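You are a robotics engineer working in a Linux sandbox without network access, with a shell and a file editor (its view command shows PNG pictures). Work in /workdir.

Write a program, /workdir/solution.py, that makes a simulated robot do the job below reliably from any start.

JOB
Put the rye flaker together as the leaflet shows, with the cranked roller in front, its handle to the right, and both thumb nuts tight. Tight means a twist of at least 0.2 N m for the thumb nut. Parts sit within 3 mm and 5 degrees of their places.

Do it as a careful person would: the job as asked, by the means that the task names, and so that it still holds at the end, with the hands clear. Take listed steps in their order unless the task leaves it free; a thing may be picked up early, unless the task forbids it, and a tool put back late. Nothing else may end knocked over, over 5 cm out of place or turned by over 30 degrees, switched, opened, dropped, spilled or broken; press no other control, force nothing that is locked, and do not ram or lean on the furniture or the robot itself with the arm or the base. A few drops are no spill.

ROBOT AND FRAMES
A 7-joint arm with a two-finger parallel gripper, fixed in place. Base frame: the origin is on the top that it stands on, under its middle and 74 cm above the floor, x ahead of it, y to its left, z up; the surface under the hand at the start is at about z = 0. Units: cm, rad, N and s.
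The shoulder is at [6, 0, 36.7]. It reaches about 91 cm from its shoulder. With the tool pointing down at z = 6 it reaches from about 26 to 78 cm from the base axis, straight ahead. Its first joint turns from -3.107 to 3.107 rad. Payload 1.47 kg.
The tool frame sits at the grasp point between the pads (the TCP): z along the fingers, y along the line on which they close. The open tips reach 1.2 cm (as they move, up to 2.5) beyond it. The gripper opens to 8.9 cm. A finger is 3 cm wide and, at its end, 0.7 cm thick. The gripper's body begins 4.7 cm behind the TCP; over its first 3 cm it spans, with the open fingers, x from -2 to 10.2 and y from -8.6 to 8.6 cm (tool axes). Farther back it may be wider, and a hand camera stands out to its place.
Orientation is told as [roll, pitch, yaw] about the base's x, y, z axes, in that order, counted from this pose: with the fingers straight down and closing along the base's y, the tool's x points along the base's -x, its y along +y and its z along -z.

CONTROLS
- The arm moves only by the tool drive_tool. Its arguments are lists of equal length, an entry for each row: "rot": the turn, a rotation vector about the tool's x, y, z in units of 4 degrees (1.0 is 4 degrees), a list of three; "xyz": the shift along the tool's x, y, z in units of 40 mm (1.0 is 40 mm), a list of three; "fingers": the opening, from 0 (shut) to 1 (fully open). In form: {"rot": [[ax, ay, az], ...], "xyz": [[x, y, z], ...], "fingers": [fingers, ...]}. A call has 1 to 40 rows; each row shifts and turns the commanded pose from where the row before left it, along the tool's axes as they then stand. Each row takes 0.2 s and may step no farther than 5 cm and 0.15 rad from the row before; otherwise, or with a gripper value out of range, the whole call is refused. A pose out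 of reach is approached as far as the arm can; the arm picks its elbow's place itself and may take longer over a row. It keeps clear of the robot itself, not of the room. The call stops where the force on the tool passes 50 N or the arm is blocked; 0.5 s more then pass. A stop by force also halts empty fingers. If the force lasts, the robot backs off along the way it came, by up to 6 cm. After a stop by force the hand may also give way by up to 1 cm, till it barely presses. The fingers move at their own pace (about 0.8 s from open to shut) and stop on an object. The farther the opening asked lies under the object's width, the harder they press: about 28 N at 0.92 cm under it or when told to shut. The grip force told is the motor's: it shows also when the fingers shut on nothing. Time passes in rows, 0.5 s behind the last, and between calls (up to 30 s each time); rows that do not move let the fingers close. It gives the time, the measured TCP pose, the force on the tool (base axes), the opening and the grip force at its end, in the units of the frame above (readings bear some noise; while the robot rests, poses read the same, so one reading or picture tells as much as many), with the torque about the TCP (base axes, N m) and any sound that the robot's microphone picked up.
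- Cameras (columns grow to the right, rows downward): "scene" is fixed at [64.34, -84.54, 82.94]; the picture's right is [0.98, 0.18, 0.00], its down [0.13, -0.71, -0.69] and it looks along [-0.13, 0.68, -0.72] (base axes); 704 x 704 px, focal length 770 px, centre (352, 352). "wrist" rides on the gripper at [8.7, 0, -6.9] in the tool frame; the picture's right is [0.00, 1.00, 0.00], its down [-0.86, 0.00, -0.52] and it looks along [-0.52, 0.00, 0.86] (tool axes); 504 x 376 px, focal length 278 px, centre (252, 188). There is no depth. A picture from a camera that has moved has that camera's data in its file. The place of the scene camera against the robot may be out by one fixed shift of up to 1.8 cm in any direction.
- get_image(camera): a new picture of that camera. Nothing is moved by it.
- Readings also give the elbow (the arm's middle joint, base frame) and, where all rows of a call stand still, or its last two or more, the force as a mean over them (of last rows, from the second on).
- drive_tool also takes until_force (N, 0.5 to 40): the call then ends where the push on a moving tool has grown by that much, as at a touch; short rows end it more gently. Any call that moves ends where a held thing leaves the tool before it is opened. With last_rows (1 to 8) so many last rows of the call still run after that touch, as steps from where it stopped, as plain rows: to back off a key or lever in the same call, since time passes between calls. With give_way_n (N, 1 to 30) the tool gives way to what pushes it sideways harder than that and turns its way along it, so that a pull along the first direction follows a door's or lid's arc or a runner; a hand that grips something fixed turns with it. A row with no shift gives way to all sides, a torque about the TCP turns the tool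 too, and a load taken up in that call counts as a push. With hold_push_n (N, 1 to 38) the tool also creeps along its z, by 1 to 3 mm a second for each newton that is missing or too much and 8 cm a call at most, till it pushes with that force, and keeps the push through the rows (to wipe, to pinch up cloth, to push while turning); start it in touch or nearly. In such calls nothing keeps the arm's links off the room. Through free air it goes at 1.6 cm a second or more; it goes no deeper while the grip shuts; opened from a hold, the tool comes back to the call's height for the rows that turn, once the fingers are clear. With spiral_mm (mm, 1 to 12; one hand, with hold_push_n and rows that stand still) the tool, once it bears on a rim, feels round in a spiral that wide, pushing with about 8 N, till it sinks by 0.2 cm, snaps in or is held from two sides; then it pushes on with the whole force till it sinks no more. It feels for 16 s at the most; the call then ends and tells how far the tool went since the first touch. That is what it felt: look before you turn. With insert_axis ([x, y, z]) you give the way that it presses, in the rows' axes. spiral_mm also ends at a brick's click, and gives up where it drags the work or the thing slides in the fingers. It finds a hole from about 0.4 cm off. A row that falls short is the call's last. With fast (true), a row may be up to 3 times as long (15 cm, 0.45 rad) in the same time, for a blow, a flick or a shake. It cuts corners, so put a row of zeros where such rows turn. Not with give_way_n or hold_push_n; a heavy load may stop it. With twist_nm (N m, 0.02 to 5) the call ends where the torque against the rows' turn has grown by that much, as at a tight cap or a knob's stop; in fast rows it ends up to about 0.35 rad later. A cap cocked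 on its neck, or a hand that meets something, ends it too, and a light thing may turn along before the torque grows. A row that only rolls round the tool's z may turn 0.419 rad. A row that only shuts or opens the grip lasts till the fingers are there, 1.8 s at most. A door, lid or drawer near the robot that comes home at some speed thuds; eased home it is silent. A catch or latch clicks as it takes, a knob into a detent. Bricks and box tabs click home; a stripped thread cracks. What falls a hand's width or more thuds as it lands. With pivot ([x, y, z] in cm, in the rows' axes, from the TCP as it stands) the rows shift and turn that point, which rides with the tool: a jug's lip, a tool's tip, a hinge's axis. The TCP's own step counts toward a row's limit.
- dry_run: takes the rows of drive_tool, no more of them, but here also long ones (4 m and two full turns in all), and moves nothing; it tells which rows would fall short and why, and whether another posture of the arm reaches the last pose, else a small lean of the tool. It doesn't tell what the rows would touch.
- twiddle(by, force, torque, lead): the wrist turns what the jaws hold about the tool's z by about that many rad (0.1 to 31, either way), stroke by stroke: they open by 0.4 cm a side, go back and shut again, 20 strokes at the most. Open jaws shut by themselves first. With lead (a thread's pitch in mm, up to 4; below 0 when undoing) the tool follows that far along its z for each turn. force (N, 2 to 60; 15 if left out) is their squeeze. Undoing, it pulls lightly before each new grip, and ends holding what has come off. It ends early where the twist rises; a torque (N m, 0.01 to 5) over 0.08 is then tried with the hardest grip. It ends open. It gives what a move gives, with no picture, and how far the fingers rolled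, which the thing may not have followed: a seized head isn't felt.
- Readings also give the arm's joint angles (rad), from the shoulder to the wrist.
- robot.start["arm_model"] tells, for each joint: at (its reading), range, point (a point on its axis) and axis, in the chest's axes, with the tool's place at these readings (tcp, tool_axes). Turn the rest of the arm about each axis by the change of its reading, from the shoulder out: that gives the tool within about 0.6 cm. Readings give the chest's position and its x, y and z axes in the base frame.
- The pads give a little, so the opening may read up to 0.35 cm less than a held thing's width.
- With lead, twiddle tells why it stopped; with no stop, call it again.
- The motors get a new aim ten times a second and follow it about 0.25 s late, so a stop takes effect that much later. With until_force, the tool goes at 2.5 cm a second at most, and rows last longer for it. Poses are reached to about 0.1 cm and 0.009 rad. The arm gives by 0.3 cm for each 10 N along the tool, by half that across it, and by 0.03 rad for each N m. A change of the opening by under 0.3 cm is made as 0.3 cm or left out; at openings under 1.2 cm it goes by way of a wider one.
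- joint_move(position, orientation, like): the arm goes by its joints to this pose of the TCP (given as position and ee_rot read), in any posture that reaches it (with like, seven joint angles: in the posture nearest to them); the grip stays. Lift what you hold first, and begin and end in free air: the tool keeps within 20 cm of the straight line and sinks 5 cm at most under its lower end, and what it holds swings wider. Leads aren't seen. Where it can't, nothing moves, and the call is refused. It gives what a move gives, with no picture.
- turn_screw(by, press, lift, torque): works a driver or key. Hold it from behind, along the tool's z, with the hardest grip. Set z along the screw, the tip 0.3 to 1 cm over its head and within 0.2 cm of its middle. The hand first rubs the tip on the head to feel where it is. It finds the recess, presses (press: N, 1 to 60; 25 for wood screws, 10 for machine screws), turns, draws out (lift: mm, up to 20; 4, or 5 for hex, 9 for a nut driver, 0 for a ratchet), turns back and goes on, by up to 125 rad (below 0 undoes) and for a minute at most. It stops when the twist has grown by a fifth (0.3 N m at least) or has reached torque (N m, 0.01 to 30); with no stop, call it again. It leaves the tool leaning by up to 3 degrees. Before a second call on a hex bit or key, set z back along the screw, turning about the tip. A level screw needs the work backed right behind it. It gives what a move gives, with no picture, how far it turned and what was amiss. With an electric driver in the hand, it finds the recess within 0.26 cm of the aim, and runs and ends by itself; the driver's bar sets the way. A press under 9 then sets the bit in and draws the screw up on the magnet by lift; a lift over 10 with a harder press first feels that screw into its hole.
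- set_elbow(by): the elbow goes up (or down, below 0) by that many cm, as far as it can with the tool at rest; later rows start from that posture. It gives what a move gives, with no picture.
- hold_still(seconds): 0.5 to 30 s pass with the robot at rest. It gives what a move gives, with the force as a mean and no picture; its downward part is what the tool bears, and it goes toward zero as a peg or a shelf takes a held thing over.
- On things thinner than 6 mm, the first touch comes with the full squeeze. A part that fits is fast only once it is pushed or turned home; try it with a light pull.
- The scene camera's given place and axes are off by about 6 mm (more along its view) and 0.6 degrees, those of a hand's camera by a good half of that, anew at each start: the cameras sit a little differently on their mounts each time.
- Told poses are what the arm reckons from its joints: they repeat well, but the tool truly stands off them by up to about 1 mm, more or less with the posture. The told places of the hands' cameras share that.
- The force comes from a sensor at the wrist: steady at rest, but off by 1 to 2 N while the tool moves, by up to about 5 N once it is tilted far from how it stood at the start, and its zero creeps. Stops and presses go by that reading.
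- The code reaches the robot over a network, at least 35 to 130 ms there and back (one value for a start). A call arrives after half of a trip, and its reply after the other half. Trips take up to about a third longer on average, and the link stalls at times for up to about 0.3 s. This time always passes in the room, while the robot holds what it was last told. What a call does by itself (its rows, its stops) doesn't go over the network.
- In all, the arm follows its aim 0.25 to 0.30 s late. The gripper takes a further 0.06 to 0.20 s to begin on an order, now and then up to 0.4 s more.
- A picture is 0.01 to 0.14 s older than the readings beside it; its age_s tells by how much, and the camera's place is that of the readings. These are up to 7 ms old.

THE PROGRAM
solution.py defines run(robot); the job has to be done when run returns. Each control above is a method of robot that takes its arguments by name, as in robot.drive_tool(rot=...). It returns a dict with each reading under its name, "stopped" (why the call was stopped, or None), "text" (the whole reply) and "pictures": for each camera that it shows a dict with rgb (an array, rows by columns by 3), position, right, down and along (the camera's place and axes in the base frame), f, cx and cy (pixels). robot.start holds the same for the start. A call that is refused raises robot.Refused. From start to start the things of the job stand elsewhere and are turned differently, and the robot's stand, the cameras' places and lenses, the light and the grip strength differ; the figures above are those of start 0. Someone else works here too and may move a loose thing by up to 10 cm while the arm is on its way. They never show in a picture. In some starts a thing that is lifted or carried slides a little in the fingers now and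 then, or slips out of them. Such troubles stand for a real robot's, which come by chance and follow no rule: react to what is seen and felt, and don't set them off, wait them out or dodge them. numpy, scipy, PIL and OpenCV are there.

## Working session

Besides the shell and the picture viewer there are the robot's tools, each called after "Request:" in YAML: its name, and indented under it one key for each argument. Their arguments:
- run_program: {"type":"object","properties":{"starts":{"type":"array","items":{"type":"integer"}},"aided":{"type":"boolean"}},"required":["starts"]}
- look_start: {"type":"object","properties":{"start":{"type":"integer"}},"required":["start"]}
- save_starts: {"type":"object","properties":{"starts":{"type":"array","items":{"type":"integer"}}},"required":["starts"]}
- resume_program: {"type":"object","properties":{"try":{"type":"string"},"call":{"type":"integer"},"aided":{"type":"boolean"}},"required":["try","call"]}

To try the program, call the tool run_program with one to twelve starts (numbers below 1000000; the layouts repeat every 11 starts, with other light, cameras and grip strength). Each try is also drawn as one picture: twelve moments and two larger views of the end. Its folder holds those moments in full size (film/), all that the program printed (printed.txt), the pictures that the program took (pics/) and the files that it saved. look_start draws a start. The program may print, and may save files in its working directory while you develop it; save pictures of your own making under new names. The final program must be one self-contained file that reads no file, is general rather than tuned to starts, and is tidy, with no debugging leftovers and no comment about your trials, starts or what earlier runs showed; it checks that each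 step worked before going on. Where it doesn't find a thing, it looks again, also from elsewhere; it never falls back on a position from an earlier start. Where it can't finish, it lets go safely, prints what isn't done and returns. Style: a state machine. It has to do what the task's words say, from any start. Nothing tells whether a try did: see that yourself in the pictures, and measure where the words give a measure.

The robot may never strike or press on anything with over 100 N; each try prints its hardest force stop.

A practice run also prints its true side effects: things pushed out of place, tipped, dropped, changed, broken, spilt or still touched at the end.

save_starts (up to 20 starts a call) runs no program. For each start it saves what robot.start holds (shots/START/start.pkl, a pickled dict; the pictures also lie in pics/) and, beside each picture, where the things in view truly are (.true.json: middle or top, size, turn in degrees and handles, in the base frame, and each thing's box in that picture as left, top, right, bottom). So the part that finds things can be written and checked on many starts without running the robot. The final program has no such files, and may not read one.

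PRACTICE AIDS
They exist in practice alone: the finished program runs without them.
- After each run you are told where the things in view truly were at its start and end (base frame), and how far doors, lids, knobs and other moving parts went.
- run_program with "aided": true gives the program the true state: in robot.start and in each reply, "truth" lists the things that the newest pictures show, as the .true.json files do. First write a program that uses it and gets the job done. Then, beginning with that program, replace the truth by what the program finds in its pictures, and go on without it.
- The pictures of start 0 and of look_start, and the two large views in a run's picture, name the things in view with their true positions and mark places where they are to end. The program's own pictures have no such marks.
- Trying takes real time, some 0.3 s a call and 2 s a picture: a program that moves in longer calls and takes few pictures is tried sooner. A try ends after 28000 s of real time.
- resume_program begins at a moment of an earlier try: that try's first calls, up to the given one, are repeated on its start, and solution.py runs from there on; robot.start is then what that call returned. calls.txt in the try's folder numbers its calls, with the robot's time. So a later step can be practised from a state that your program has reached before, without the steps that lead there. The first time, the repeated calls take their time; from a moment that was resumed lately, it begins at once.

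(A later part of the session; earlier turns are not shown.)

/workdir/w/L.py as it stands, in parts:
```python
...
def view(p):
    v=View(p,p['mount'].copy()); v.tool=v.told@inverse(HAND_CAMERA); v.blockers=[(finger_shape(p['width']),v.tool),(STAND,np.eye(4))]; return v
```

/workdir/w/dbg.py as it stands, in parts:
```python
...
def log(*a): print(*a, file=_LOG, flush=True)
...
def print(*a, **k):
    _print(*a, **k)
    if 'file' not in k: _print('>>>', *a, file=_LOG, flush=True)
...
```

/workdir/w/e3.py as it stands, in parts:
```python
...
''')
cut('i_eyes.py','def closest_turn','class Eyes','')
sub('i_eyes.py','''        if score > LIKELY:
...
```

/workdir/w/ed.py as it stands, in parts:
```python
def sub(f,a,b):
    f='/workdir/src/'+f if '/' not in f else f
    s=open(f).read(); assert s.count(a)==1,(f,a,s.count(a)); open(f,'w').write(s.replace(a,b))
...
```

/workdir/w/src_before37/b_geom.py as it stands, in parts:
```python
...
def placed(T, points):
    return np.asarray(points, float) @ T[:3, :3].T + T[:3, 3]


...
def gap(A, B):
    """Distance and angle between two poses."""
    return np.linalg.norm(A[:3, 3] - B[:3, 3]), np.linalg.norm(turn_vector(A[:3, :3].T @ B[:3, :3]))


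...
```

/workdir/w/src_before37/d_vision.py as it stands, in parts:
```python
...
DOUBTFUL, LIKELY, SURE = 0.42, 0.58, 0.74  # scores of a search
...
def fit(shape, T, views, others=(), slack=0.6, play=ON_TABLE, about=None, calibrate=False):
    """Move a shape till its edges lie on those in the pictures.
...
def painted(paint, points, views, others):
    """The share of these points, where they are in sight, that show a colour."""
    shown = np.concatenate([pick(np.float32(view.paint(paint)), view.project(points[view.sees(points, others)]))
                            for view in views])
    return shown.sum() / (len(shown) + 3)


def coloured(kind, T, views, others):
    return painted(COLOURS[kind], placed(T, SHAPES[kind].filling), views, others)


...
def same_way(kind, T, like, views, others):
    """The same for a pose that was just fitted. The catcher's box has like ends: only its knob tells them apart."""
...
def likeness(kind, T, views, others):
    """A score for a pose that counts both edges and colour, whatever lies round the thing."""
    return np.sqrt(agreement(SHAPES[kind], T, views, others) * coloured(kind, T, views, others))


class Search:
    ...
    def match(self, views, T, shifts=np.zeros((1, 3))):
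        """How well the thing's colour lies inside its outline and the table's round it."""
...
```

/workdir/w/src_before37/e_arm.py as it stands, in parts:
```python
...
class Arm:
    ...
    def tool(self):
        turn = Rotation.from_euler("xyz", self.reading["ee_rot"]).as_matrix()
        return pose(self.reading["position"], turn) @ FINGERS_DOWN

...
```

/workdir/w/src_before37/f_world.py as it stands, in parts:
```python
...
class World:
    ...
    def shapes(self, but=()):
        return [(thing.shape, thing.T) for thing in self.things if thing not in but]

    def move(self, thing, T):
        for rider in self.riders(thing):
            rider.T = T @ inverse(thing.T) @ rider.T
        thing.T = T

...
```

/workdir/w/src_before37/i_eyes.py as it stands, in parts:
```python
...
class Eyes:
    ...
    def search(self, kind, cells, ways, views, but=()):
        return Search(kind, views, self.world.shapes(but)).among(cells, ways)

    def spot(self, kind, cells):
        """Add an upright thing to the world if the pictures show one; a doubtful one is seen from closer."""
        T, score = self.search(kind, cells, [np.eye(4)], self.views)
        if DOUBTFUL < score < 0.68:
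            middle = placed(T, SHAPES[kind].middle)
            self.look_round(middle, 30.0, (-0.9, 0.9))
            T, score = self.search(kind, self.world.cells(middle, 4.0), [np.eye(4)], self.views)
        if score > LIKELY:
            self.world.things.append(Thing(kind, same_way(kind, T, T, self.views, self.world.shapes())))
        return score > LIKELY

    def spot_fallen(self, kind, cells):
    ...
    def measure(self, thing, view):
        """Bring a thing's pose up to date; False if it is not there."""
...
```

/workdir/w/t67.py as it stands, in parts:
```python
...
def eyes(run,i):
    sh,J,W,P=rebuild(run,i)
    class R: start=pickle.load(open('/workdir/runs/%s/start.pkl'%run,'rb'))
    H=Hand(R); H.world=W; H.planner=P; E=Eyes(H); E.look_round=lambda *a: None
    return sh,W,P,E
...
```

View /workdir/w/a.png

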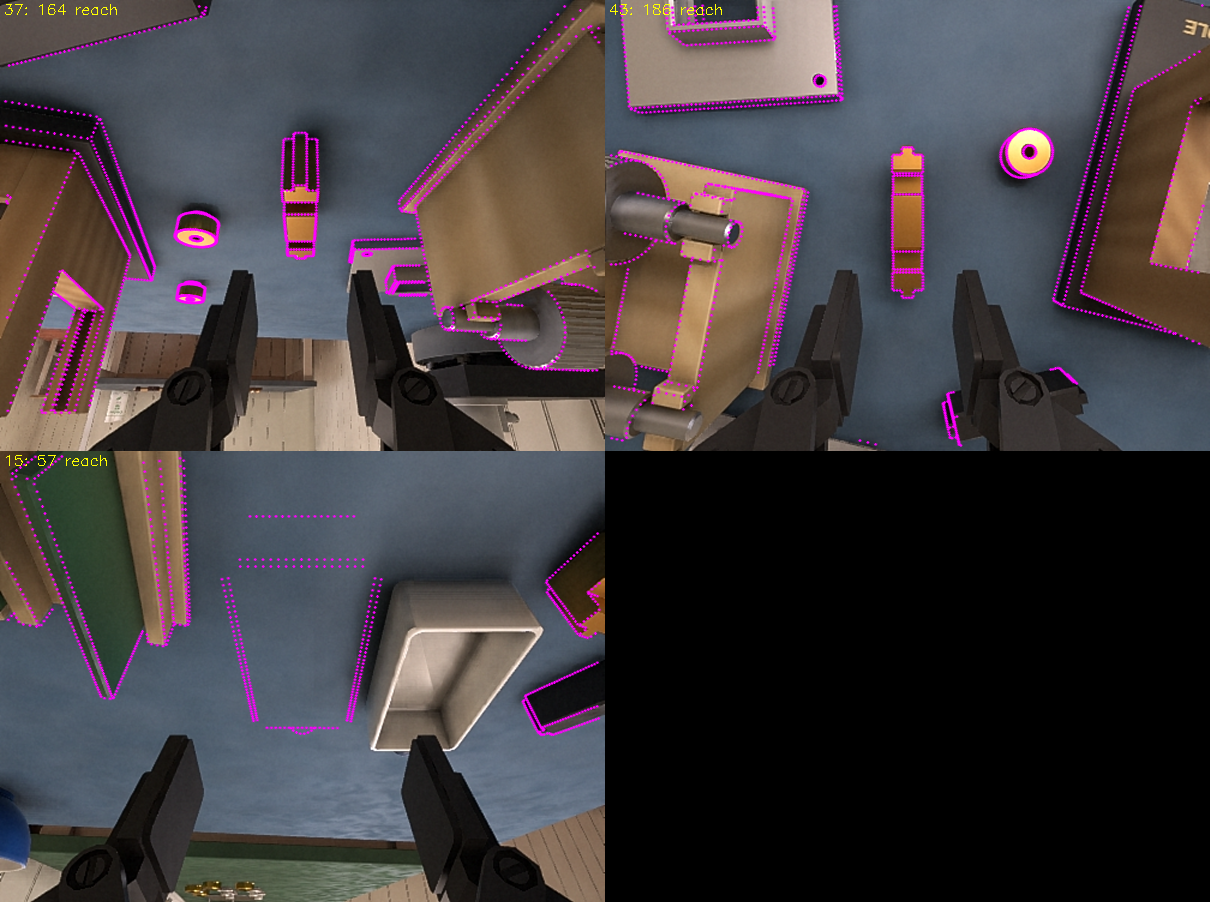

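```bash
cd /workdir && cat src/d_vision.py
```

```text
# ---------------------------------------------------------------- pictures and edge fitting

# Ranges of warmth, greenness and brightness, each against the table's.
PAINTS = {
    "table": ((-0.14, 0.12), (-0.05, 0.05), (-0.9, 0.6)),
    "black": ((0.1, 0.58), (-0.1, 0.05), (-9, -0.1)),
    "pale": ((0.22, 0.64), (-0.08, 0.04), (-0.5, 9)),
    "wood": ((0.65, 1.35), (-0.02, 0.11), (-1.0, 9)),
    "bronze": ((0.5, 9), (0.085, 0.4), (-9, 9)),
    "green": ((0.1, 0.75), (0.12, 9), (-9, 9)),
    "copper": ((0.4, 9), (-9, -0.025), (-9, 9)),
    "red": ((0.3, 9), (-9, -0.07), (-9, 9)),
    "blue": ((-9, 0.12), (-9, -0.035), (-9, 9)),
}
GLARE = {"pale": (240, 225, 0), "bronze": (240, 225, 0), "copper": (240, 0, 0)}  # shine hides the colour from here on


class View:
    """A picture and its camera. mount (a pose) corrects the told place of a hand camera."""

    def __init__(self, picture, mount=None, blockers=()):
        self.rgb = np.asarray(picture["rgb"], np.uint8)
        axes = np.array([picture["right"], picture["down"], picture["along"]], float).T
        self.told = pose(picture["position"], Rotation.from_matrix(axes).as_matrix())
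        self.mount = np.eye(4) if mount is None else mount
        self.f = float(picture["f"])
        self.centre = np.array([picture["cx"], picture["cy"]], float) - 0.5
        self.size = np.array(self.rgb.shape[1::-1])
        self.blockers = list(blockers)
        root = np.sqrt(self.rgb.astype(np.float32) / 255)
        grey = root.mean(2, keepdims=True)
        colour = cv2.GaussianBlur(root - grey, (0, 0), 0.8)
        self.tones = cv2.GaussianBlur(grey, (0, 0), 0.5)[..., None] + 2.0 * colour

    @property
    def camera(self):
        return self.told @ self.mount

    @property
    def eye(self):
        return self.camera[:3, 3]

    def colours(self):
        logs = np.log(cv2.GaussianBlur(self.rgb.astype(np.float32), (0, 0), 0.7) + 8)
        colours = logs @ np.float32([[1, -1 / 2, 1 / 3], [0, 1, 1 / 3], [-1, -1 / 2, 1 / 3]])
        warmth = colours[..., 0]
        return colours - np.median(colours[warmth < np.percentile(warmth, 5) + 0.1], axis=0)

    def paint(self, name):
        low, high = np.array(PAINTS[name]).T
        glare = np.all(self.rgb > GLARE.get(name, 255), axis=2)
        return (cv2.inRange(self.colours, low, high) > 0) | glare

    def table_points(self):
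        """Places where the table's top shows."""
        patches = ndimage.label(ndimage.binary_opening(self.paint("table"), iterations=3))[0]
        large = np.bincount(patches.ravel()) > 1500
        large[0] = False
        return self.on_level(np.argwhere(large[patches][::4, ::4])[:, ::-1] * 4, 0)[:, :2]

    def silhouette(self):
        """The same view with no edges in it but those of the table's colour."""
        view = copy.copy(self)
        view.tones = cv2.GaussianBlur(np.float32(self.paint("table")), (0, 0), 1.0)[..., None]
        return view

    def uncovered(self, others):
        """The pixels that show neither the hand nor the others."""
        mask = np.zeros(self.rgb.shape[:2], np.uint8)
        for shape, T in self.blockers + list(others):
            for solid in shape.solids:
                corners = placed(T, solid.corners)
                if np.any((corners - self.eye) @ self.camera[:3, 2] > 1):
                    outline = cv2.convexHull(np.clip(self.project(corners), -1e4, 1e4).astype(np.int32))
                    cv2.fillConvexPoly(mask, outline, 1)
        mask[[0, -1]] = mask[:, [0, -1]] = 1
        return cv2.dilate(mask, np.ones((5, 5))) == 0

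    def project(self, points):
        q = placed(inverse(self.camera), points)
        return self.centre + self.f * q[..., :2] / np.maximum(q[..., 2:], 1e-3)

    def within(self, pixels, margin=0):
        return np.all((pixels >= margin) & (pixels <= self.size - 1 - margin), axis=-1)

    def rays(self, pixels):
        q = np.concatenate([(pixels - self.centre) / self.f, np.ones_like(pixels[..., :1])], -1)
        return q @ self.camera[:3, :3].T

    def on_level(self, pixels, z):
        rays = self.rays(np.asarray(pixels, float))
        return self.eye + rays * (z - self.eye[2]) / np.minimum(rays[..., 2:], -1e-3)

    def sees(self, points, others=(), grown=0.15):
        """Which points are in the picture and hidden neither by the hand nor by the others."""
        seen = self.within(self.project(points), 4)
        for shape, T in self.blockers + list(others):
            back = inverse(T)
            eye, local = placed(back, self.eye), placed(back, points)
            way = local - eye
            t = np.clip(way @ (shape.middle - eye) / np.sum(way * way, 1), 0, 1)
            near = seen & (np.linalg.norm(eye + t[:, None] * way - shape.middle, axis=1) < shape.radius + 0.5)
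            if near.any():
                seen[near] = shape.crossing(eye, local[near], grown) >= 1
        return seen


def pick(image, pixels):
    """The image's values at places between its pixels."""
    flat = pixels.reshape(-1, 2).astype(np.float32)
    count = len(flat)
    flat = np.vstack([flat, np.zeros((1024 - count % 1024, 2), np.float32)]).reshape(-1, 1024, 2)
    values = cv2.remap(image, flat, None, cv2.INTER_LINEAR, borderMode=cv2.BORDER_REPLICATE)
    return values.reshape((-1,) + image.shape[2:])[:count].reshape(pixels.shape[:-1] + image.shape[2:])


def visible_edges(shape, T, view, others=()):
    """The edge points (in the shape's own axes) that the view shows, with their tangents."""
    eye = placed(inverse(T), view.eye)
    points, tangents = shape.edges(eye)
    way = points - eye
    far = np.linalg.norm(way, axis=1)
    keep = np.abs(np.sum(way * tangents, 1)) < 0.94 * far
    keep &= view.within(view.project(placed(T, points)), 4)
    keep[keep] = shape.crossing(eye, points[keep], -0.004) >= 1 - 0.01 / far[keep]
    keep[keep] = view.sees(placed(T, points[keep]), others)
    return points[keep], tangents[keep]


def find_edges(view, points, tangents, reach):
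    """Look across the expected edges. Gives their normals, where they are found, and how clearly."""
    pixels = view.project(points)
    along = view.project(points + 0.01 * tangents) - pixels
    along /= np.linalg.norm(along, axis=1, keepdims=True) + 1e-9
    normals = along[:, ::-1] * (1, -1)
    steps = np.arange(-np.ceil(reach) - 1.5, np.ceil(reach) + 1.51, 0.5)
    grid = pixels[:, None] + steps[:, None] * normals[:, None]
    profile = sum(pick(view.tones, grid + k * along[:, None]) for k in (-1.2, 0, 1.2)) / 3
    slope = np.linalg.norm(profile[:, 2:] - profile[:, :-2], axis=2)
    before, here, after, steps = slope[:, :-2], slope[:, 1:-1], slope[:, 2:], steps[2:-2]
    merit = np.sqrt(here) * ((here >= before) & (here > after)) * np.exp(-(steps / reach) ** 2)
    rows, best = np.arange(len(points)), merit.argmax(1)
    b, h, a = before[rows, best], here[rows, best], after[rows, best]
    offset = steps[best] + np.clip(0.25 * (b - a) / (b - 2 * h + a - 1e-9), -0.25, 0.25)
    clear = np.clip((h - 0.015) / 0.05, 0, 1) * (merit[rows, best] > 0)
    return normals, pixels + offset[:, None] * normals, clear


DOUBTFUL, LIKELY, SURE = 0.42, 0.58, 0.74  # scores of a search

# How far a thing may be off, along and about x, y and z.
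ON_TABLE = (3.0, 3.0, 0.02, 0.001, 0.001, 0.5)
ANYHOW = (1.0, 1.0, 0.5, 0.2, 0.2, 0.3)
IN_SLOT = (0.3, 0.05, 0.02, 0.001, 0.001, 0.005)
IN_SEAT = (0.2, 0.2, 0.2, 0.03, 0.03, 0.03)
IN_HAND = (0.3, 0.04, 0.1, 0.005, 0.04, 0.005)
SAGGED = (0.001, 0.001, 0.3, 0.001, 0.001, 0.001)
SLIPPED = (0.3, 0.01, 0.5, 0.002, 0.1, 0.002)
MOUNT_PLAY = (0.3, 0.3, 0.3, 0.005, 0.005, 0.005)


def nudged(T, twist):
    return T @ pose(twist[:3], turned(twist[3:]))


def fit(shape, T, views, others=(), slack=0.6, play=ON_TABLE, about=None, calibrate=False):
    """Move a shape till its edges lie on those in the pictures.

    slack: how far from their places the edges are looked for at first.
    play: how far it may be off along and about the axes of the pose `about` (upright if left out).
    With calibrate the camera's mount is fitted too. Gives the pose and the share of edges found.
    """
    about = pose(T[:3, 3]) if about is None else about
    rest = inverse(about) @ T
    stiff = 1 / np.r_[play, MOUNT_PLAY if calibrate else np.full(6, 1e-6)] ** 2
    total, mount = np.zeros(12), views[0].mount
    start = mount.copy()
    for share in (1.0, 0.8, 0.55, 0.35, 0.2, 0.0):
        found = []
        for view in views:
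            points, tangents = visible_edges(shape, T, view, others)
            if len(points):
                world = placed(T, points)
                reach = max(2.0, share * slack * view.f / np.linalg.norm(world.mean(0) - view.eye))
                found.append((view, points, reach) + find_edges(view, world, tangents @ T[:3, :3].T, reach))
        if not found:
            return T, 0.0
        for _ in range(3):
            H, g = np.diag(stiff), -stiff * total
            for view, points, reach, normals, targets, clear in found:
                world = placed(T, points)
                q = placed(inverse(view.camera), world)
                miss = np.sum(normals * (targets - view.project(world)), 1)
                pull = np.c_[normals, -np.sum(normals * q[:, :2], 1) / q[:, 2]] * view.f / q[:, 2:]
                own = pull @ view.camera[:3, :3].T @ about[:3, :3]
                J = np.hstack([own, np.cross(placed(inverse(about), world), own), -pull, np.cross(pull, q)])
                weight = 0.25 * clear / (1 + (miss / max(0.6, 0.3 * reach)) ** 2)
                H += J.T @ (J * weight[:, None])
                g += J.T @ (weight * miss)
            total += np.linalg.solve(H, g)
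            T = nudged(about, total[:6]) @ rest
            if calibrate:
                mount[:] = nudged(start, total[6:])
    return T, agreement(shape, T, views, others)


def tally(shape, T, views, others):
    """How many of a shape's edge points the pictures show in their place, and how many they should."""
    hits = count = 0
    for view in views:
        points, tangents = visible_edges(shape, T, view, others)
        if len(points):
            world = placed(T, points)
            allowed = max(1.3, 0.07 * view.f / np.linalg.norm(world - view.eye, axis=1).mean())
            normals, targets, clear = find_edges(view, world, tangents @ T[:3, :3].T, 2 * allowed)
            miss = np.sum(normals * (targets - view.project(world)), 1)
            hits += np.sum(clear * np.exp(-(miss / allowed) ** 4))
            count += len(points)
    return hits, count


def agreement(shape, T, views, others=()):
    hits, count = tally(shape, T, views, others)
    return hits / max(count, 30)


def traced(shape, T, view, others):
    """A copy of a placed shape whose edges are the ones that this picture shows on it."""
    dx, dy = (cv2.Sobel(view.tones, -1, *order) for order in ((1, 0), (0, 1)))
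    pixels = np.argwhere(cv2.Canny(np.int16(1000 * dx), np.int16(1000 * dy), 120, 200))[:, ::-1].astype(float)
    dx, dy = pick(dx, pixels), pick(dy, pixels)
    heading = np.arctan2(2 * np.sum(dx * dy, 1), np.sum(dx * dx - dy * dy, 1)) / 2
    tangents = np.c_[-np.sin(heading), np.cos(heading)] @ view.camera[:3, :2].T
    _, pixels, clear = find_edges(view, view.eye + view.rays(pixels), tangents, 1.0)
    far = shape.crossing(placed(inverse(T), view.eye), placed(inverse(T), view.eye + view.rays(pixels)), 0.1)
    points = view.eye + view.rays(pixels) * np.minimum(far, 99.0)[:, None]
    good = np.isfinite(far) & (clear > 0.5) & view.sees(points, others)
    across, along = (np.flatnonzero(good & ((np.abs(np.sin(heading)) > 0.5) == way)) for way in (True, False))
    keep = np.r_[across, along[::len(along) // (len(across) + 1) + 1]]  # edges across the picture tell of a slide
    found = copy.copy(shape)
    found.solids, found.points, found.tangents = [], placed(inverse(T), points[keep]), tangents[keep] @ T[:3, :3]
    return found


def best_of(fits):
    return max(fits, key=lambda found: found[1])


def evidence(shape, T, views, others):
    """The edges that speak for a pose less those that speak against it."""
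    hits, count = tally(shape, T, views, others)
    return 2 * hits - count


def likeliest(shape, fits, views, others):
    """The best of some fits; of those that are nearly as good, the one that accounts for most edges."""
    close = [found for found in fits if found[1] >= 0.85 * best_of(fits)[1]]
    return max(close, key=lambda found: evidence(shape, found[0], views, others))


def painted(paint, points, views, others):
    """The share of these points, where they are in sight, that show a colour."""
    shown = np.concatenate([pick(np.float32(view.paint(paint)), view.project(points[view.sees(points, others)]))
                            for view in views])
    return shown.sum() / (len(shown) + 3)


def coloured(kind, T, views, others):
    return painted(COLOURS[kind], placed(T, SHAPES[kind].filling), views, others)


def mark_points(kind):
    return circle(np.array(MARKS[kind][1]), UP, 0.4, 12)[0]


def marked(kind, T, views, others):
    """Whether a thing's mark, if it has one, shows where this pose has it."""
    return kind not in MARKS or painted(MARKS[kind][0], placed(T, mark_points(kind)), views, others) > 0.25


def turned_over(T):
    """The catcher's pose with its top and bottom exchanged."""
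    return T @ pose((0, 0, 3.4)) @ spin(1, PI)


def rim_up(T, views):
    """The catcher's outline is much the same upside down: its pose is turned over if its light rim shows on top."""
    over = turned_over(T)
    across = placed(over, [[(s * x, y, 3.4) for x in np.linspace(2.0, 3.0, 9)] for s in SIDES for y in range(-4, 5)])
    tones = np.vstack([pick(view.tones, view.project(across)).mean(2) for view in views])
    return over if T[2, 2] < -0.7 and np.median(tones.max(1) - tones[:, 0]) > 0.04 else T


def closest_turn(kind, T, like):
    """Of the poses in which the thing looks as at T, the one nearest to another."""
    count = 360 if kind == "nut" and abs(T[2, 2]) > 0.9 else min(TURNS[kind], 2)
    return min((T @ spin(2, 2 * PI * k / count) for k in range(count)), key=lambda U: gap(U, like)[1])


def same_way(kind, T, like, views, others):
    """The same for a pose that was just fitted. The catcher's box has like ends: only its knob tells them apart."""
    def merit(U):
        knob = painted(MARKS[kind][0], placed(U, mark_points(kind)), views, others)
        return 40 * knob + evidence(SHAPES[kind], U, views, others) + 6 * U[:3, 1] @ like[:3, 1]

    if kind != "catcher":
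        return closest_turn(kind, T, like)
    T = turned_over(T) if T[:3, 2] @ like[:3, 2] < -0.7 else T
    return max((T, T @ spin(2, PI)), key=merit)


def fit_in_slot(shape, T, views, others):
    """Fit a part that sits in a slot, or has come down a little askew on it."""
    askew, score = fit(shape, T, views, others, 0.8, IN_SEAT, T)
    return best_of([fit(shape, T, views, others, 0.4, IN_SLOT, T), (askew, score - 0.12)])


def likeness(kind, T, views, others):
    """A score for a pose that counts both edges and colour, whatever lies round the thing."""
    return np.sqrt(agreement(SHAPES[kind], T, views, others) * coloured(kind, T, views, others))


class Search:
    """Looks for a kind of thing in some views: first by its colour and outline, then by its edges."""

    def __init__(self, kind, views, others=()):
        self.kind, self.shape, self.others = kind, SHAPES[kind], list(others)
        self.layers = {}
        for view in views:
            table = view.paint("table")
            own = 0.3 * ~table + 0.7 * view.paint(COLOURS[kind])
            mark = view.paint(MARKS[kind][0]) if kind in MARKS else table
            layers = np.dstack([np.ones_like(own), own, table, mark]) * view.uncovered(others)[..., None]
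            self.layers[view] = layers.astype(np.float32)
        self.rim = 0.5 + 0.1 * self.shape.radius
        points = np.random.default_rng(0).uniform(self.shape.low - self.rim, self.shape.high + self.rim, (6000, 3))
        outside = self.shape.distance(points) / self.rim
        self.inner, self.outer = points[outside < 0][:60], points[(outside > 0.4) & (outside < 1)][:200]

    def best_views(self, T):
        """The few views that show most of a thing at this pose."""
        shown = {view: pick(layers, view.project(placed(T, self.inner)))[:, 0].mean() ** 2
                 / np.linalg.norm(view.eye - T[:3, 3]) for view, layers in self.layers.items()}
        return sorted(shown, key=shown.get)[-4:]

    def shares(self, views, points_for, shifts):
        """For each shift, the shares of the points that show the thing's colour, the table and the mark."""
        total = np.full((len(shifts), 4), (4.0, 0, 0, 0))
        for view in views:
            total += pick(self.layers[view], view.project(points_for(view) + shifts[:, None])).sum(1)
        return (total[:, 1:] / total[:, :1]).T

    def match(self, views, T, shifts=np.zeros((1, 3))):
        """How well the thing's colour lies inside its outline and the table's round it."""
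        def around(view):
            missed = np.isinf(self.shape.crossing(placed(inverse(T), view.eye), self.outer, 0.3 * self.rim))
            return placed(T, self.outer[missed])

        score = self.shares(views, lambda view: placed(T, self.inner), shifts)[0]
        score *= 0.3 + 0.7 * self.shares(views, around, shifts)[1]
        if self.kind in MARKS:
            spot = placed(T, mark_points(self.kind))
            score *= 0.65 + 0.5 * self.shares(views, lambda view: spot, shifts)[2]
        return score

    def has_gone(self, T):
        """Whether the table shows where the thing should be."""
        return self.shares(self.layers, lambda view: placed(T, self.inner), np.zeros((1, 3)))[1, 0] > 0.65

    def settle(self, T, slack, play=ON_TABLE):
        """Fit the edges from this pose on; the score counts both edges and colour."""
        views = self.best_views(T)
        T, edges = fit(self.shape, T, views, self.others, slack, play)
        return T, np.sqrt(edges * self.match(views, T)[0])

    def likeliest(self, fits):
        return likeliest(self.shape, fits, self.best_views(best_of(fits)[0]), self.others)

    def near(self, at, lie):
        """The best pose near a place, lying in this way, and its score."""
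        steps = np.linspace(-1, 1, 11) * (0.5 + 0.45 * self.shape.radius)
        shifts = np.array([(x, y, 0) for x in steps for y in steps])
        turns = TURNS[self.kind] if abs(lie[2, 2]) > 0.9 else 1
        views, tried = self.best_views(pose(at) @ lie), []
        for yaw in np.arange(0, 2 * PI / turns, self.rim / self.shape.radius):
            T = upright(at[0], at[1], yaw) @ lie
            scores = self.match(views, T, shifts)
            tried.append((scores.max(), yaw, shifted(T, shifts[scores.argmax()])))
        tried.sort(key=lambda t: -t[0])
        best, yaws = (tried[0][2], 0.0), []
        for score, yaw, T in tried:
            fresh = all(abs(wrap((yaw - y) * turns)) / turns > 0.6 for y in yaws)
            if score > max(0.25, 0.7 * tried[0][0]) and fresh and len(yaws) < 4:
                yaws.append(yaw)
                best = best_of([best, self.settle(T, 0.8 * self.rim)])
        return best

    def among(self, cells, ways):
        """The best pose, lying in one of these ways, at the cells that have most of the thing's colour."""
        cloud = np.array([placed(spin(2, 2.4 * k) @ ways[k % len(ways)], p) for k, p in enumerate(self.inner[:24])])
        ring = circle(np.zeros(3), UP, self.shape.radius + 2, 12)[0]
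        votes = self.shares(self.layers, lambda view: cloud, cells)[0]
        votes *= np.minimum(0.3 + self.shares(self.layers, lambda view: ring, cells)[1], 1)
        best = (np.eye(4), 0.0)
        for _ in range(5):
            if best[1] > SURE or votes.max() < 0.25:
                break
            at = cells[votes.argmax()]
            best = best_of([best, self.likeliest([self.near(at, lie) for lie in ways])])
            votes[np.linalg.norm(cells - at, axis=1) < self.shape.radius] = 0
        return best


class Hunt:
    """Looks for a fallen thing that may lie on or against others, in any turn.

    Its colour in the views carves out a hull in space. Poses are bred to fit into that hull, and the
    best of them are fitted by their edges.
    """

    def __init__(self, kind, views, things):
        self.kind, self.shape, self.views = kind, SHAPES[kind], views
        self.others = [(thing.shape, thing.T) for thing in things]
        alike = [(thing.shape, thing.T) for thing in things
                 if COLOURS[kind] in (COLOURS[thing.kind], {"frame": "black"}.get(thing.kind))]
        self.own = [np.float32(np.maximum(view.paint(COLOURS[kind]) & view.uncovered(alike),
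                                          0.6 * (~view.paint("table") & view.uncovered(self.others))))
                    for view in views]
        self.rng = np.random.default_rng(0)

    def carve(self, masks, low, high, step):
        """For each cell of a box, the share of the views onto it in which it shows on the mask."""
        grid = np.stack(np.meshgrid(*(np.arange(a, b, step) for a, b in zip(low, high)), indexing="ij"), -1)
        points = grid.reshape(-1, 3)
        pixels = [view.project(points) for view in self.views]
        shown = np.array([pick(mask, at) * view.within(at) for mask, view, at in zip(masks, self.views, pixels)])
        some, hull = shown.sum(0) > 1.1, np.zeros(len(points))
        seen = np.array([view.sees(points[some], self.others, 0.0) for view in self.views])
        hull[some] = ((shown[:, some] * seen).sum(0) / (seen.sum(0) + 0.5)) ** 2
        return hull.reshape(grid.shape[:3])

    def places(self, cells):
        """The three places over these cells that have most of the thing's colour."""
        low, high = cells.min(0) + 0.5 * UP, cells.max(0) + 17 * UP
        hull = ndimage.gaussian_filter(self.carve(self.own, low, high, 1.0), 0.2 * self.shape.radius, mode="constant")
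        over = np.round(cells - low)[:, :2].astype(int).clip(0, np.array(hull.shape[:2]) - 1)
        columns = hull[over[:, 0], over[:, 1]]
        for _ in range(3):
            k, z = np.unravel_index(columns.argmax(), columns.shape)
            yield cells[k] + (z + 0.5) * UP
            columns[np.linalg.norm(cells - cells[k], axis=1) < self.shape.radius + 2] = 0

    def breed(self, at):
        """Poses near this place that lie low and fill the hull well, the best first."""
        shape, radius, rng, count = self.shape, self.shape.radius, self.rng, 300
        step, low, high = radius / 16, np.maximum(at - 1.8 * radius, (-MAP, -MAP, 0)), at + 1.8 * radius
        hull, pivot = self.carve(self.own, low, high, step), shape.filling.mean(0)
        shell = rng.uniform(shape.low - 4 * step, shape.high + 4 * step, (3000, 3))
        shell = shell[np.abs(shape.distance(shell) - 3 * step) < step][:80]
        terms = [(1.0, hull, np.vstack([shape.filling, rng.permutation(shape.probes)[:60]])), (-0.55, hull, shell)]
        if self.kind in MARKS:
            masks = [np.float32(view.paint(MARKS[self.kind][0])) for view in self.views]
            terms.append((0.4, self.carve(masks, low, high, step), mark_points(self.kind)))
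        turns, shifts = Rotation.random(count, random_state=0).as_matrix(), np.tile(at, (count, 1))
        for blur in (3.0, 2.0, 1.2, 0.7):
            soft = [(w, ndimage.gaussian_filter(cells, blur, mode="constant"), body) for w, cells, body in terms]
            merit = np.full(count, -np.inf)
            for attempt in range(50):
                size = (attempt > 0) * blur * rng.exponential(0.6, (count, 1))
                R = Rotation.from_rotvec(0.1 * size * rng.normal(size=(count, 3))).as_matrix() @ turns
                t = np.clip(shifts + step * size * rng.normal(size=(count, 3)), low, high)
                fill = -0.05 * t[:, 2] / radius
                for weight, cells, body in soft:
                    places = (R @ (body - pivot).T + (t - low)[..., None]) / step
                    fill += weight * ndimage.map_coordinates(cells, places.transpose(1, 0, 2), order=1).mean(1)
                better = fill > merit
                turns[better], shifts[better], merit[better] = R[better], t[better], fill[better]
        return [pose(shifts[k], turns[k]) @ pose(-pivot) for k in np.argsort(-merit)]

    def settle(self, T):
        for slack in (0.15 * self.shape.radius, 0.4):
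            T, _ = fit(self.shape, T, self.views, self.others, slack, ANYHOW, pose(placed(T, self.shape.middle)))
        return right_way_up(self.kind, T), likeness(self.kind, T, self.views, self.others)

    def near(self, at):
        """The best pose near a place, and its score."""
        starts, filling = [], self.shape.filling
        for T in self.breed(at):
            fresh = all(self.shape.distance(placed(inverse(U) @ T, filling)).max() > 0.1 * self.shape.radius
                        for U in starts)
            if fresh and len(starts) < 8:
                starts.append(T)
        return likeliest(self.shape, [self.settle(T) for T in starts], self.views, self.others)
```

```bash
cd /workdir && cat w/t67.py | head -30; cat w/L.py | head -60
```

```text
exec(open('/workdir/w/L.py').read())
def eyes(run,i):
    sh,J,W,P=rebuild(run,i)
    class R: start=pickle.load(open('/workdir/runs/%s/start.pkl'%run,'rb'))
    H=Hand(R); H.world=W; H.planner=P; E=Eyes(H); E.look_round=lambda *a: None
    return sh,W,P,E
if __name__=='__main__':
  for run,idx in (('031_start3',(23,24,25,26)),('030_start44',(15,16,17))):
    sh,W,P,E=eyes(run,idx[0]); c=W.one('catcher'); c.fallen=run<'031' and False or run>'031'
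    for i in idx: print(run,i,E.measure(c,view(sh[i])),c.at,round(np.degrees(yaw_of(c.T))),round(c.T[2,2]))
  sh,W,P,E=eyes('031_start3',31); c=W.one('catcher'); print('reversed in seat',E.in_seat(c,STEPS[0],[view(sh[31])]))
  sh,W,P,E=eyes('031_start6',58); E.views=[view(sh[i]) for i in (58,59,60)]
  E.spot_parts(W.cells(np.array([13,-35,0]),25),{'cranked roller'}); r=W.one('cranked roller')
  print(r.middle,r.carrier,r.propped,np.degrees(np.arccos(r.T[2,2])),np.degrees(yaw_of(r.T)),E.measure(r,view(sh[61])),r.middle)
  m=P.move_for(STEPS[3]); print(m[0].kind,m[1].width,m[2])
import os; os.environ['OPENBLAS_NUM_THREADS']='1'
import sys,glob,pickle,json,time; sys.path.insert(0,'/workdir/w')
from vw import load, mont
for f in sorted(glob.glob(os.environ.get('SRC','/workdir/src')+'/[a-z]_*.py')): exec(compile(open(f).read(),f,'exec'))
np.set_printoptions(precision=2,suppress=True,linewidth=170)
exec('def draw'+open('/workdir/w/dims.py').read().split('def draw')[1].split('def fitdims')[0])
def start(s): return pickle.load(open(f'/workdir/shots/{s}/start.pkl','rb'))
KIND={'flaker frame':'frame','enamel catcher':'catcher','bronze bearing':'bearing','black keeper':'keeper','green panel':'panel','cranked roller':'cranked roller','plain roller':'plain roller','top plate':'plate','copper hopper':'hopper','thumb nut':'nut','panel holder':'holder','roller rest':'rest','leaflet':'leaflet'}
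def true_pose(t):
    k=KIND.get(t['name']); 
    if k is None: return None,None
    c=np.array(t['centre'],float); T=upright(c[0],c[1],np.radians(t['yaw']),t['foot_top_z'][0])
    if k=='frame': T=T@pose((0,2.25,0))
    if k=='catcher': T=T@pose((0,1,0))
    if k=='leaflet': T=T@pose((0,-9.65,0))
    if 'roller' in k: T[:3,3]=t['handles'][0]
    return k,T
def truths(shots):
    d={}
    for p in shots:
        for t in p['truth'] or []: d[(t['name'],tuple(np.round(np.array(t['centre'])/2)))]=t
    return [true_pose(t) for t in d.values() if t['name'] in KIND]
def topview(items,F,ext=28,k=10,label=''):
    im=np.full((2*ext*k,2*ext*k,3),255,np.uint8); B=inverse(F)
    for g in range(-25,26,5):
        c=int((ext+g)*k); cv2.line(im,(c,0),(c,2*ext*k),(225,225,225)); cv2.line(im,(0,c),(2*ext*k,c),(225,225,225))
    for shape,T in items:
        for so in shape.solids:
            P=placed(B@T,so.corners)[:,:2]*(1,-1)
            cv2.polylines(im,[cv2.convexHull(((P+ext)*k).astype(np.int32))],True,(150,60,0),1)
    r=placed(B,(6,0,0))[:2]*(1,-1); cv2.line(im,(ext*k,ext*k),tuple(((r+ext)*k).astype(int)),(0,0,255))
    cv2.putText(im,label,(5,20),0,.7,(0,0,0),2); return im
def rebuild(run,i):
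    sh=load(run+'/'); p=sh[i]; st=pickle.load(open('/workdir/runs/%s/start.pkl'%run,'rb')); J=Joints(st); W=World(J); P=Planner(W)
    W.add_table(View(st['pictures']['scene']))
    for o in sh:
        if o['state'] in ('survey','gather','find'): W.add_table(View(o))
    W.things=[Thing(k,T) for k,T in p['things']]
    if W.one('leaflet'): W.square_walls()
    F=W.one('frame')
    for t in W.things:
        for c in W.things:
            if c.kind in CARRIED and t.kind in CARRIED[c.kind][0] and np.linalg.norm((t.at-c.at)[:2])<5: t.carrier=c
        if F and t is not F and any(s.kind==t.kind and np.linalg.norm(placed(F.T,s.seat)-t.at)<.5 for s in STEPS): t.carrier=F
    for s in STEPS:
        for t in W.things:
            if F and s.kind==t.kind and np.linalg.norm(placed(F.T,s.seat)-t.at)<.5: W.seated[s]=t
    return sh,J,W,P
def view(p):
    v=View(p,p['mount'].copy()); v.tool=v.told@inverse(HAND_CAMERA); v.blockers=[(finger_shape(p['width']),v.tool),(STAND,np.eye(4))]; return v
```

```bash
cd /workdir && cat > w/t70.py <<'E'
__name__='x'
exec(open('/workdir/w/t67.py').read())
import re
for f in sorted(glob.glob('/workdir/runs/0[23]*/log.txt')):
    run=f.split('/')[-2]; pic=None; kind=None
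    L=open(f).read().split('\n')
    for n,l in enumerate(L):
        m=re.match(r'\d+ picture (\d+)',l)
        if m: pic=int(m[1])
        m=re.match(r'\s+measure (.*) False',l)
        if m and m[1] not in ('panel','cranked roller','plain roller'):
            try:
                sh,W,P,E=eyes(run,pic); v=view(sh[pic])
            except Exception as e: print(run,'ERR',e); break
            c=[t for t in W.things if t.kind==m[1]]
            if not c: continue
            t=min(c,key=lambda t:np.linalg.norm(t.middle-v.tool[:3,3]))
            T,s=fit(t.shape,t.T,[v],W.shapes([t]),0.5)
            print(run,pic,m[1],'edges %.2f gap %.2f'%(s,gap(T,t.T)[0]),'col %.2f'%coloured(t.kind,T,[v],W.shapes([t])),'tablepaint %.2f'%painted('table',placed(T,t.shape.filling),[v],W.shapes([t])),flush=True)
E
timeout 550 python3 w/t70.py
```

```text
029_start3 37 rest edges 0.86 gap 0.06 col 0.94 tablepaint 0.00
030_start41 107 hopper edges 0.46 gap 0.25 col 0.71 tablepaint 0.01
031_start0 21 catcher edges 0.58 gap 0.20 col 0.84 tablepaint 0.09
031_start1 17 catcher edges 0.01 gap 0.28 col 0.27 tablepaint 0.67
031_start3 115 holder edges 0.32 gap 0.12 col 0.67 tablepaint 0.04
031_start3 181 hopper edges 0.74 gap 0.27 col 0.72 tablepaint 0.16
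037_start51 15 catcher edges 0.06 gap 0.10 col 0.00 tablepaint 0.96
037_start51 37 bearing edges 0.90 gap 0.13 col 0.88 tablepaint 0.00
```

```bash
cd /workdir && python3 - <<'E'
exec(open('w/ed.py').read())
sub('i_eyes.py','''        if score > LIKELY:
            world.move(thing, same_way(thing.kind, T, thing.T, [view], search.others))
        return score > LIKELY
''','''        found = score > LIKELY
        if not found:  # the search is blind where other things stand behind this one
            T, _ = fit(thing.shape, thing.T, [view], search.others, 0.5)
            found = likeness(thing.kind, T, [view], search.others) > SURE
        if found:
            world.move(thing, same_way(thing.kind, T, thing.T, [view], search.others))
        return found
''')
E
cat > w/t71.py <<'E'
__name__='x'
exec(open('/workdir/w/t67.py').read())
for run,pic,kind in (('037_start51',37,'bearing'),('037_start51',15,'catcher')):
    sh,W,P,E=eyes(run,pic); v=view(sh[pic])
    t=min([t for t in W.things if t.kind==kind],key=lambda t:np.linalg.norm(t.middle-v.tool[:3,3]))
    print(run,pic,E.measure(t,v),t.at)
E
python3 w/t71.py && python3 build.py w/dbg.py
```

```text
037_start51 37 True [ 38.56 -35.55  -0.04]
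037_start51 15 False [ 75.04 -28.93  -0.  ]
```

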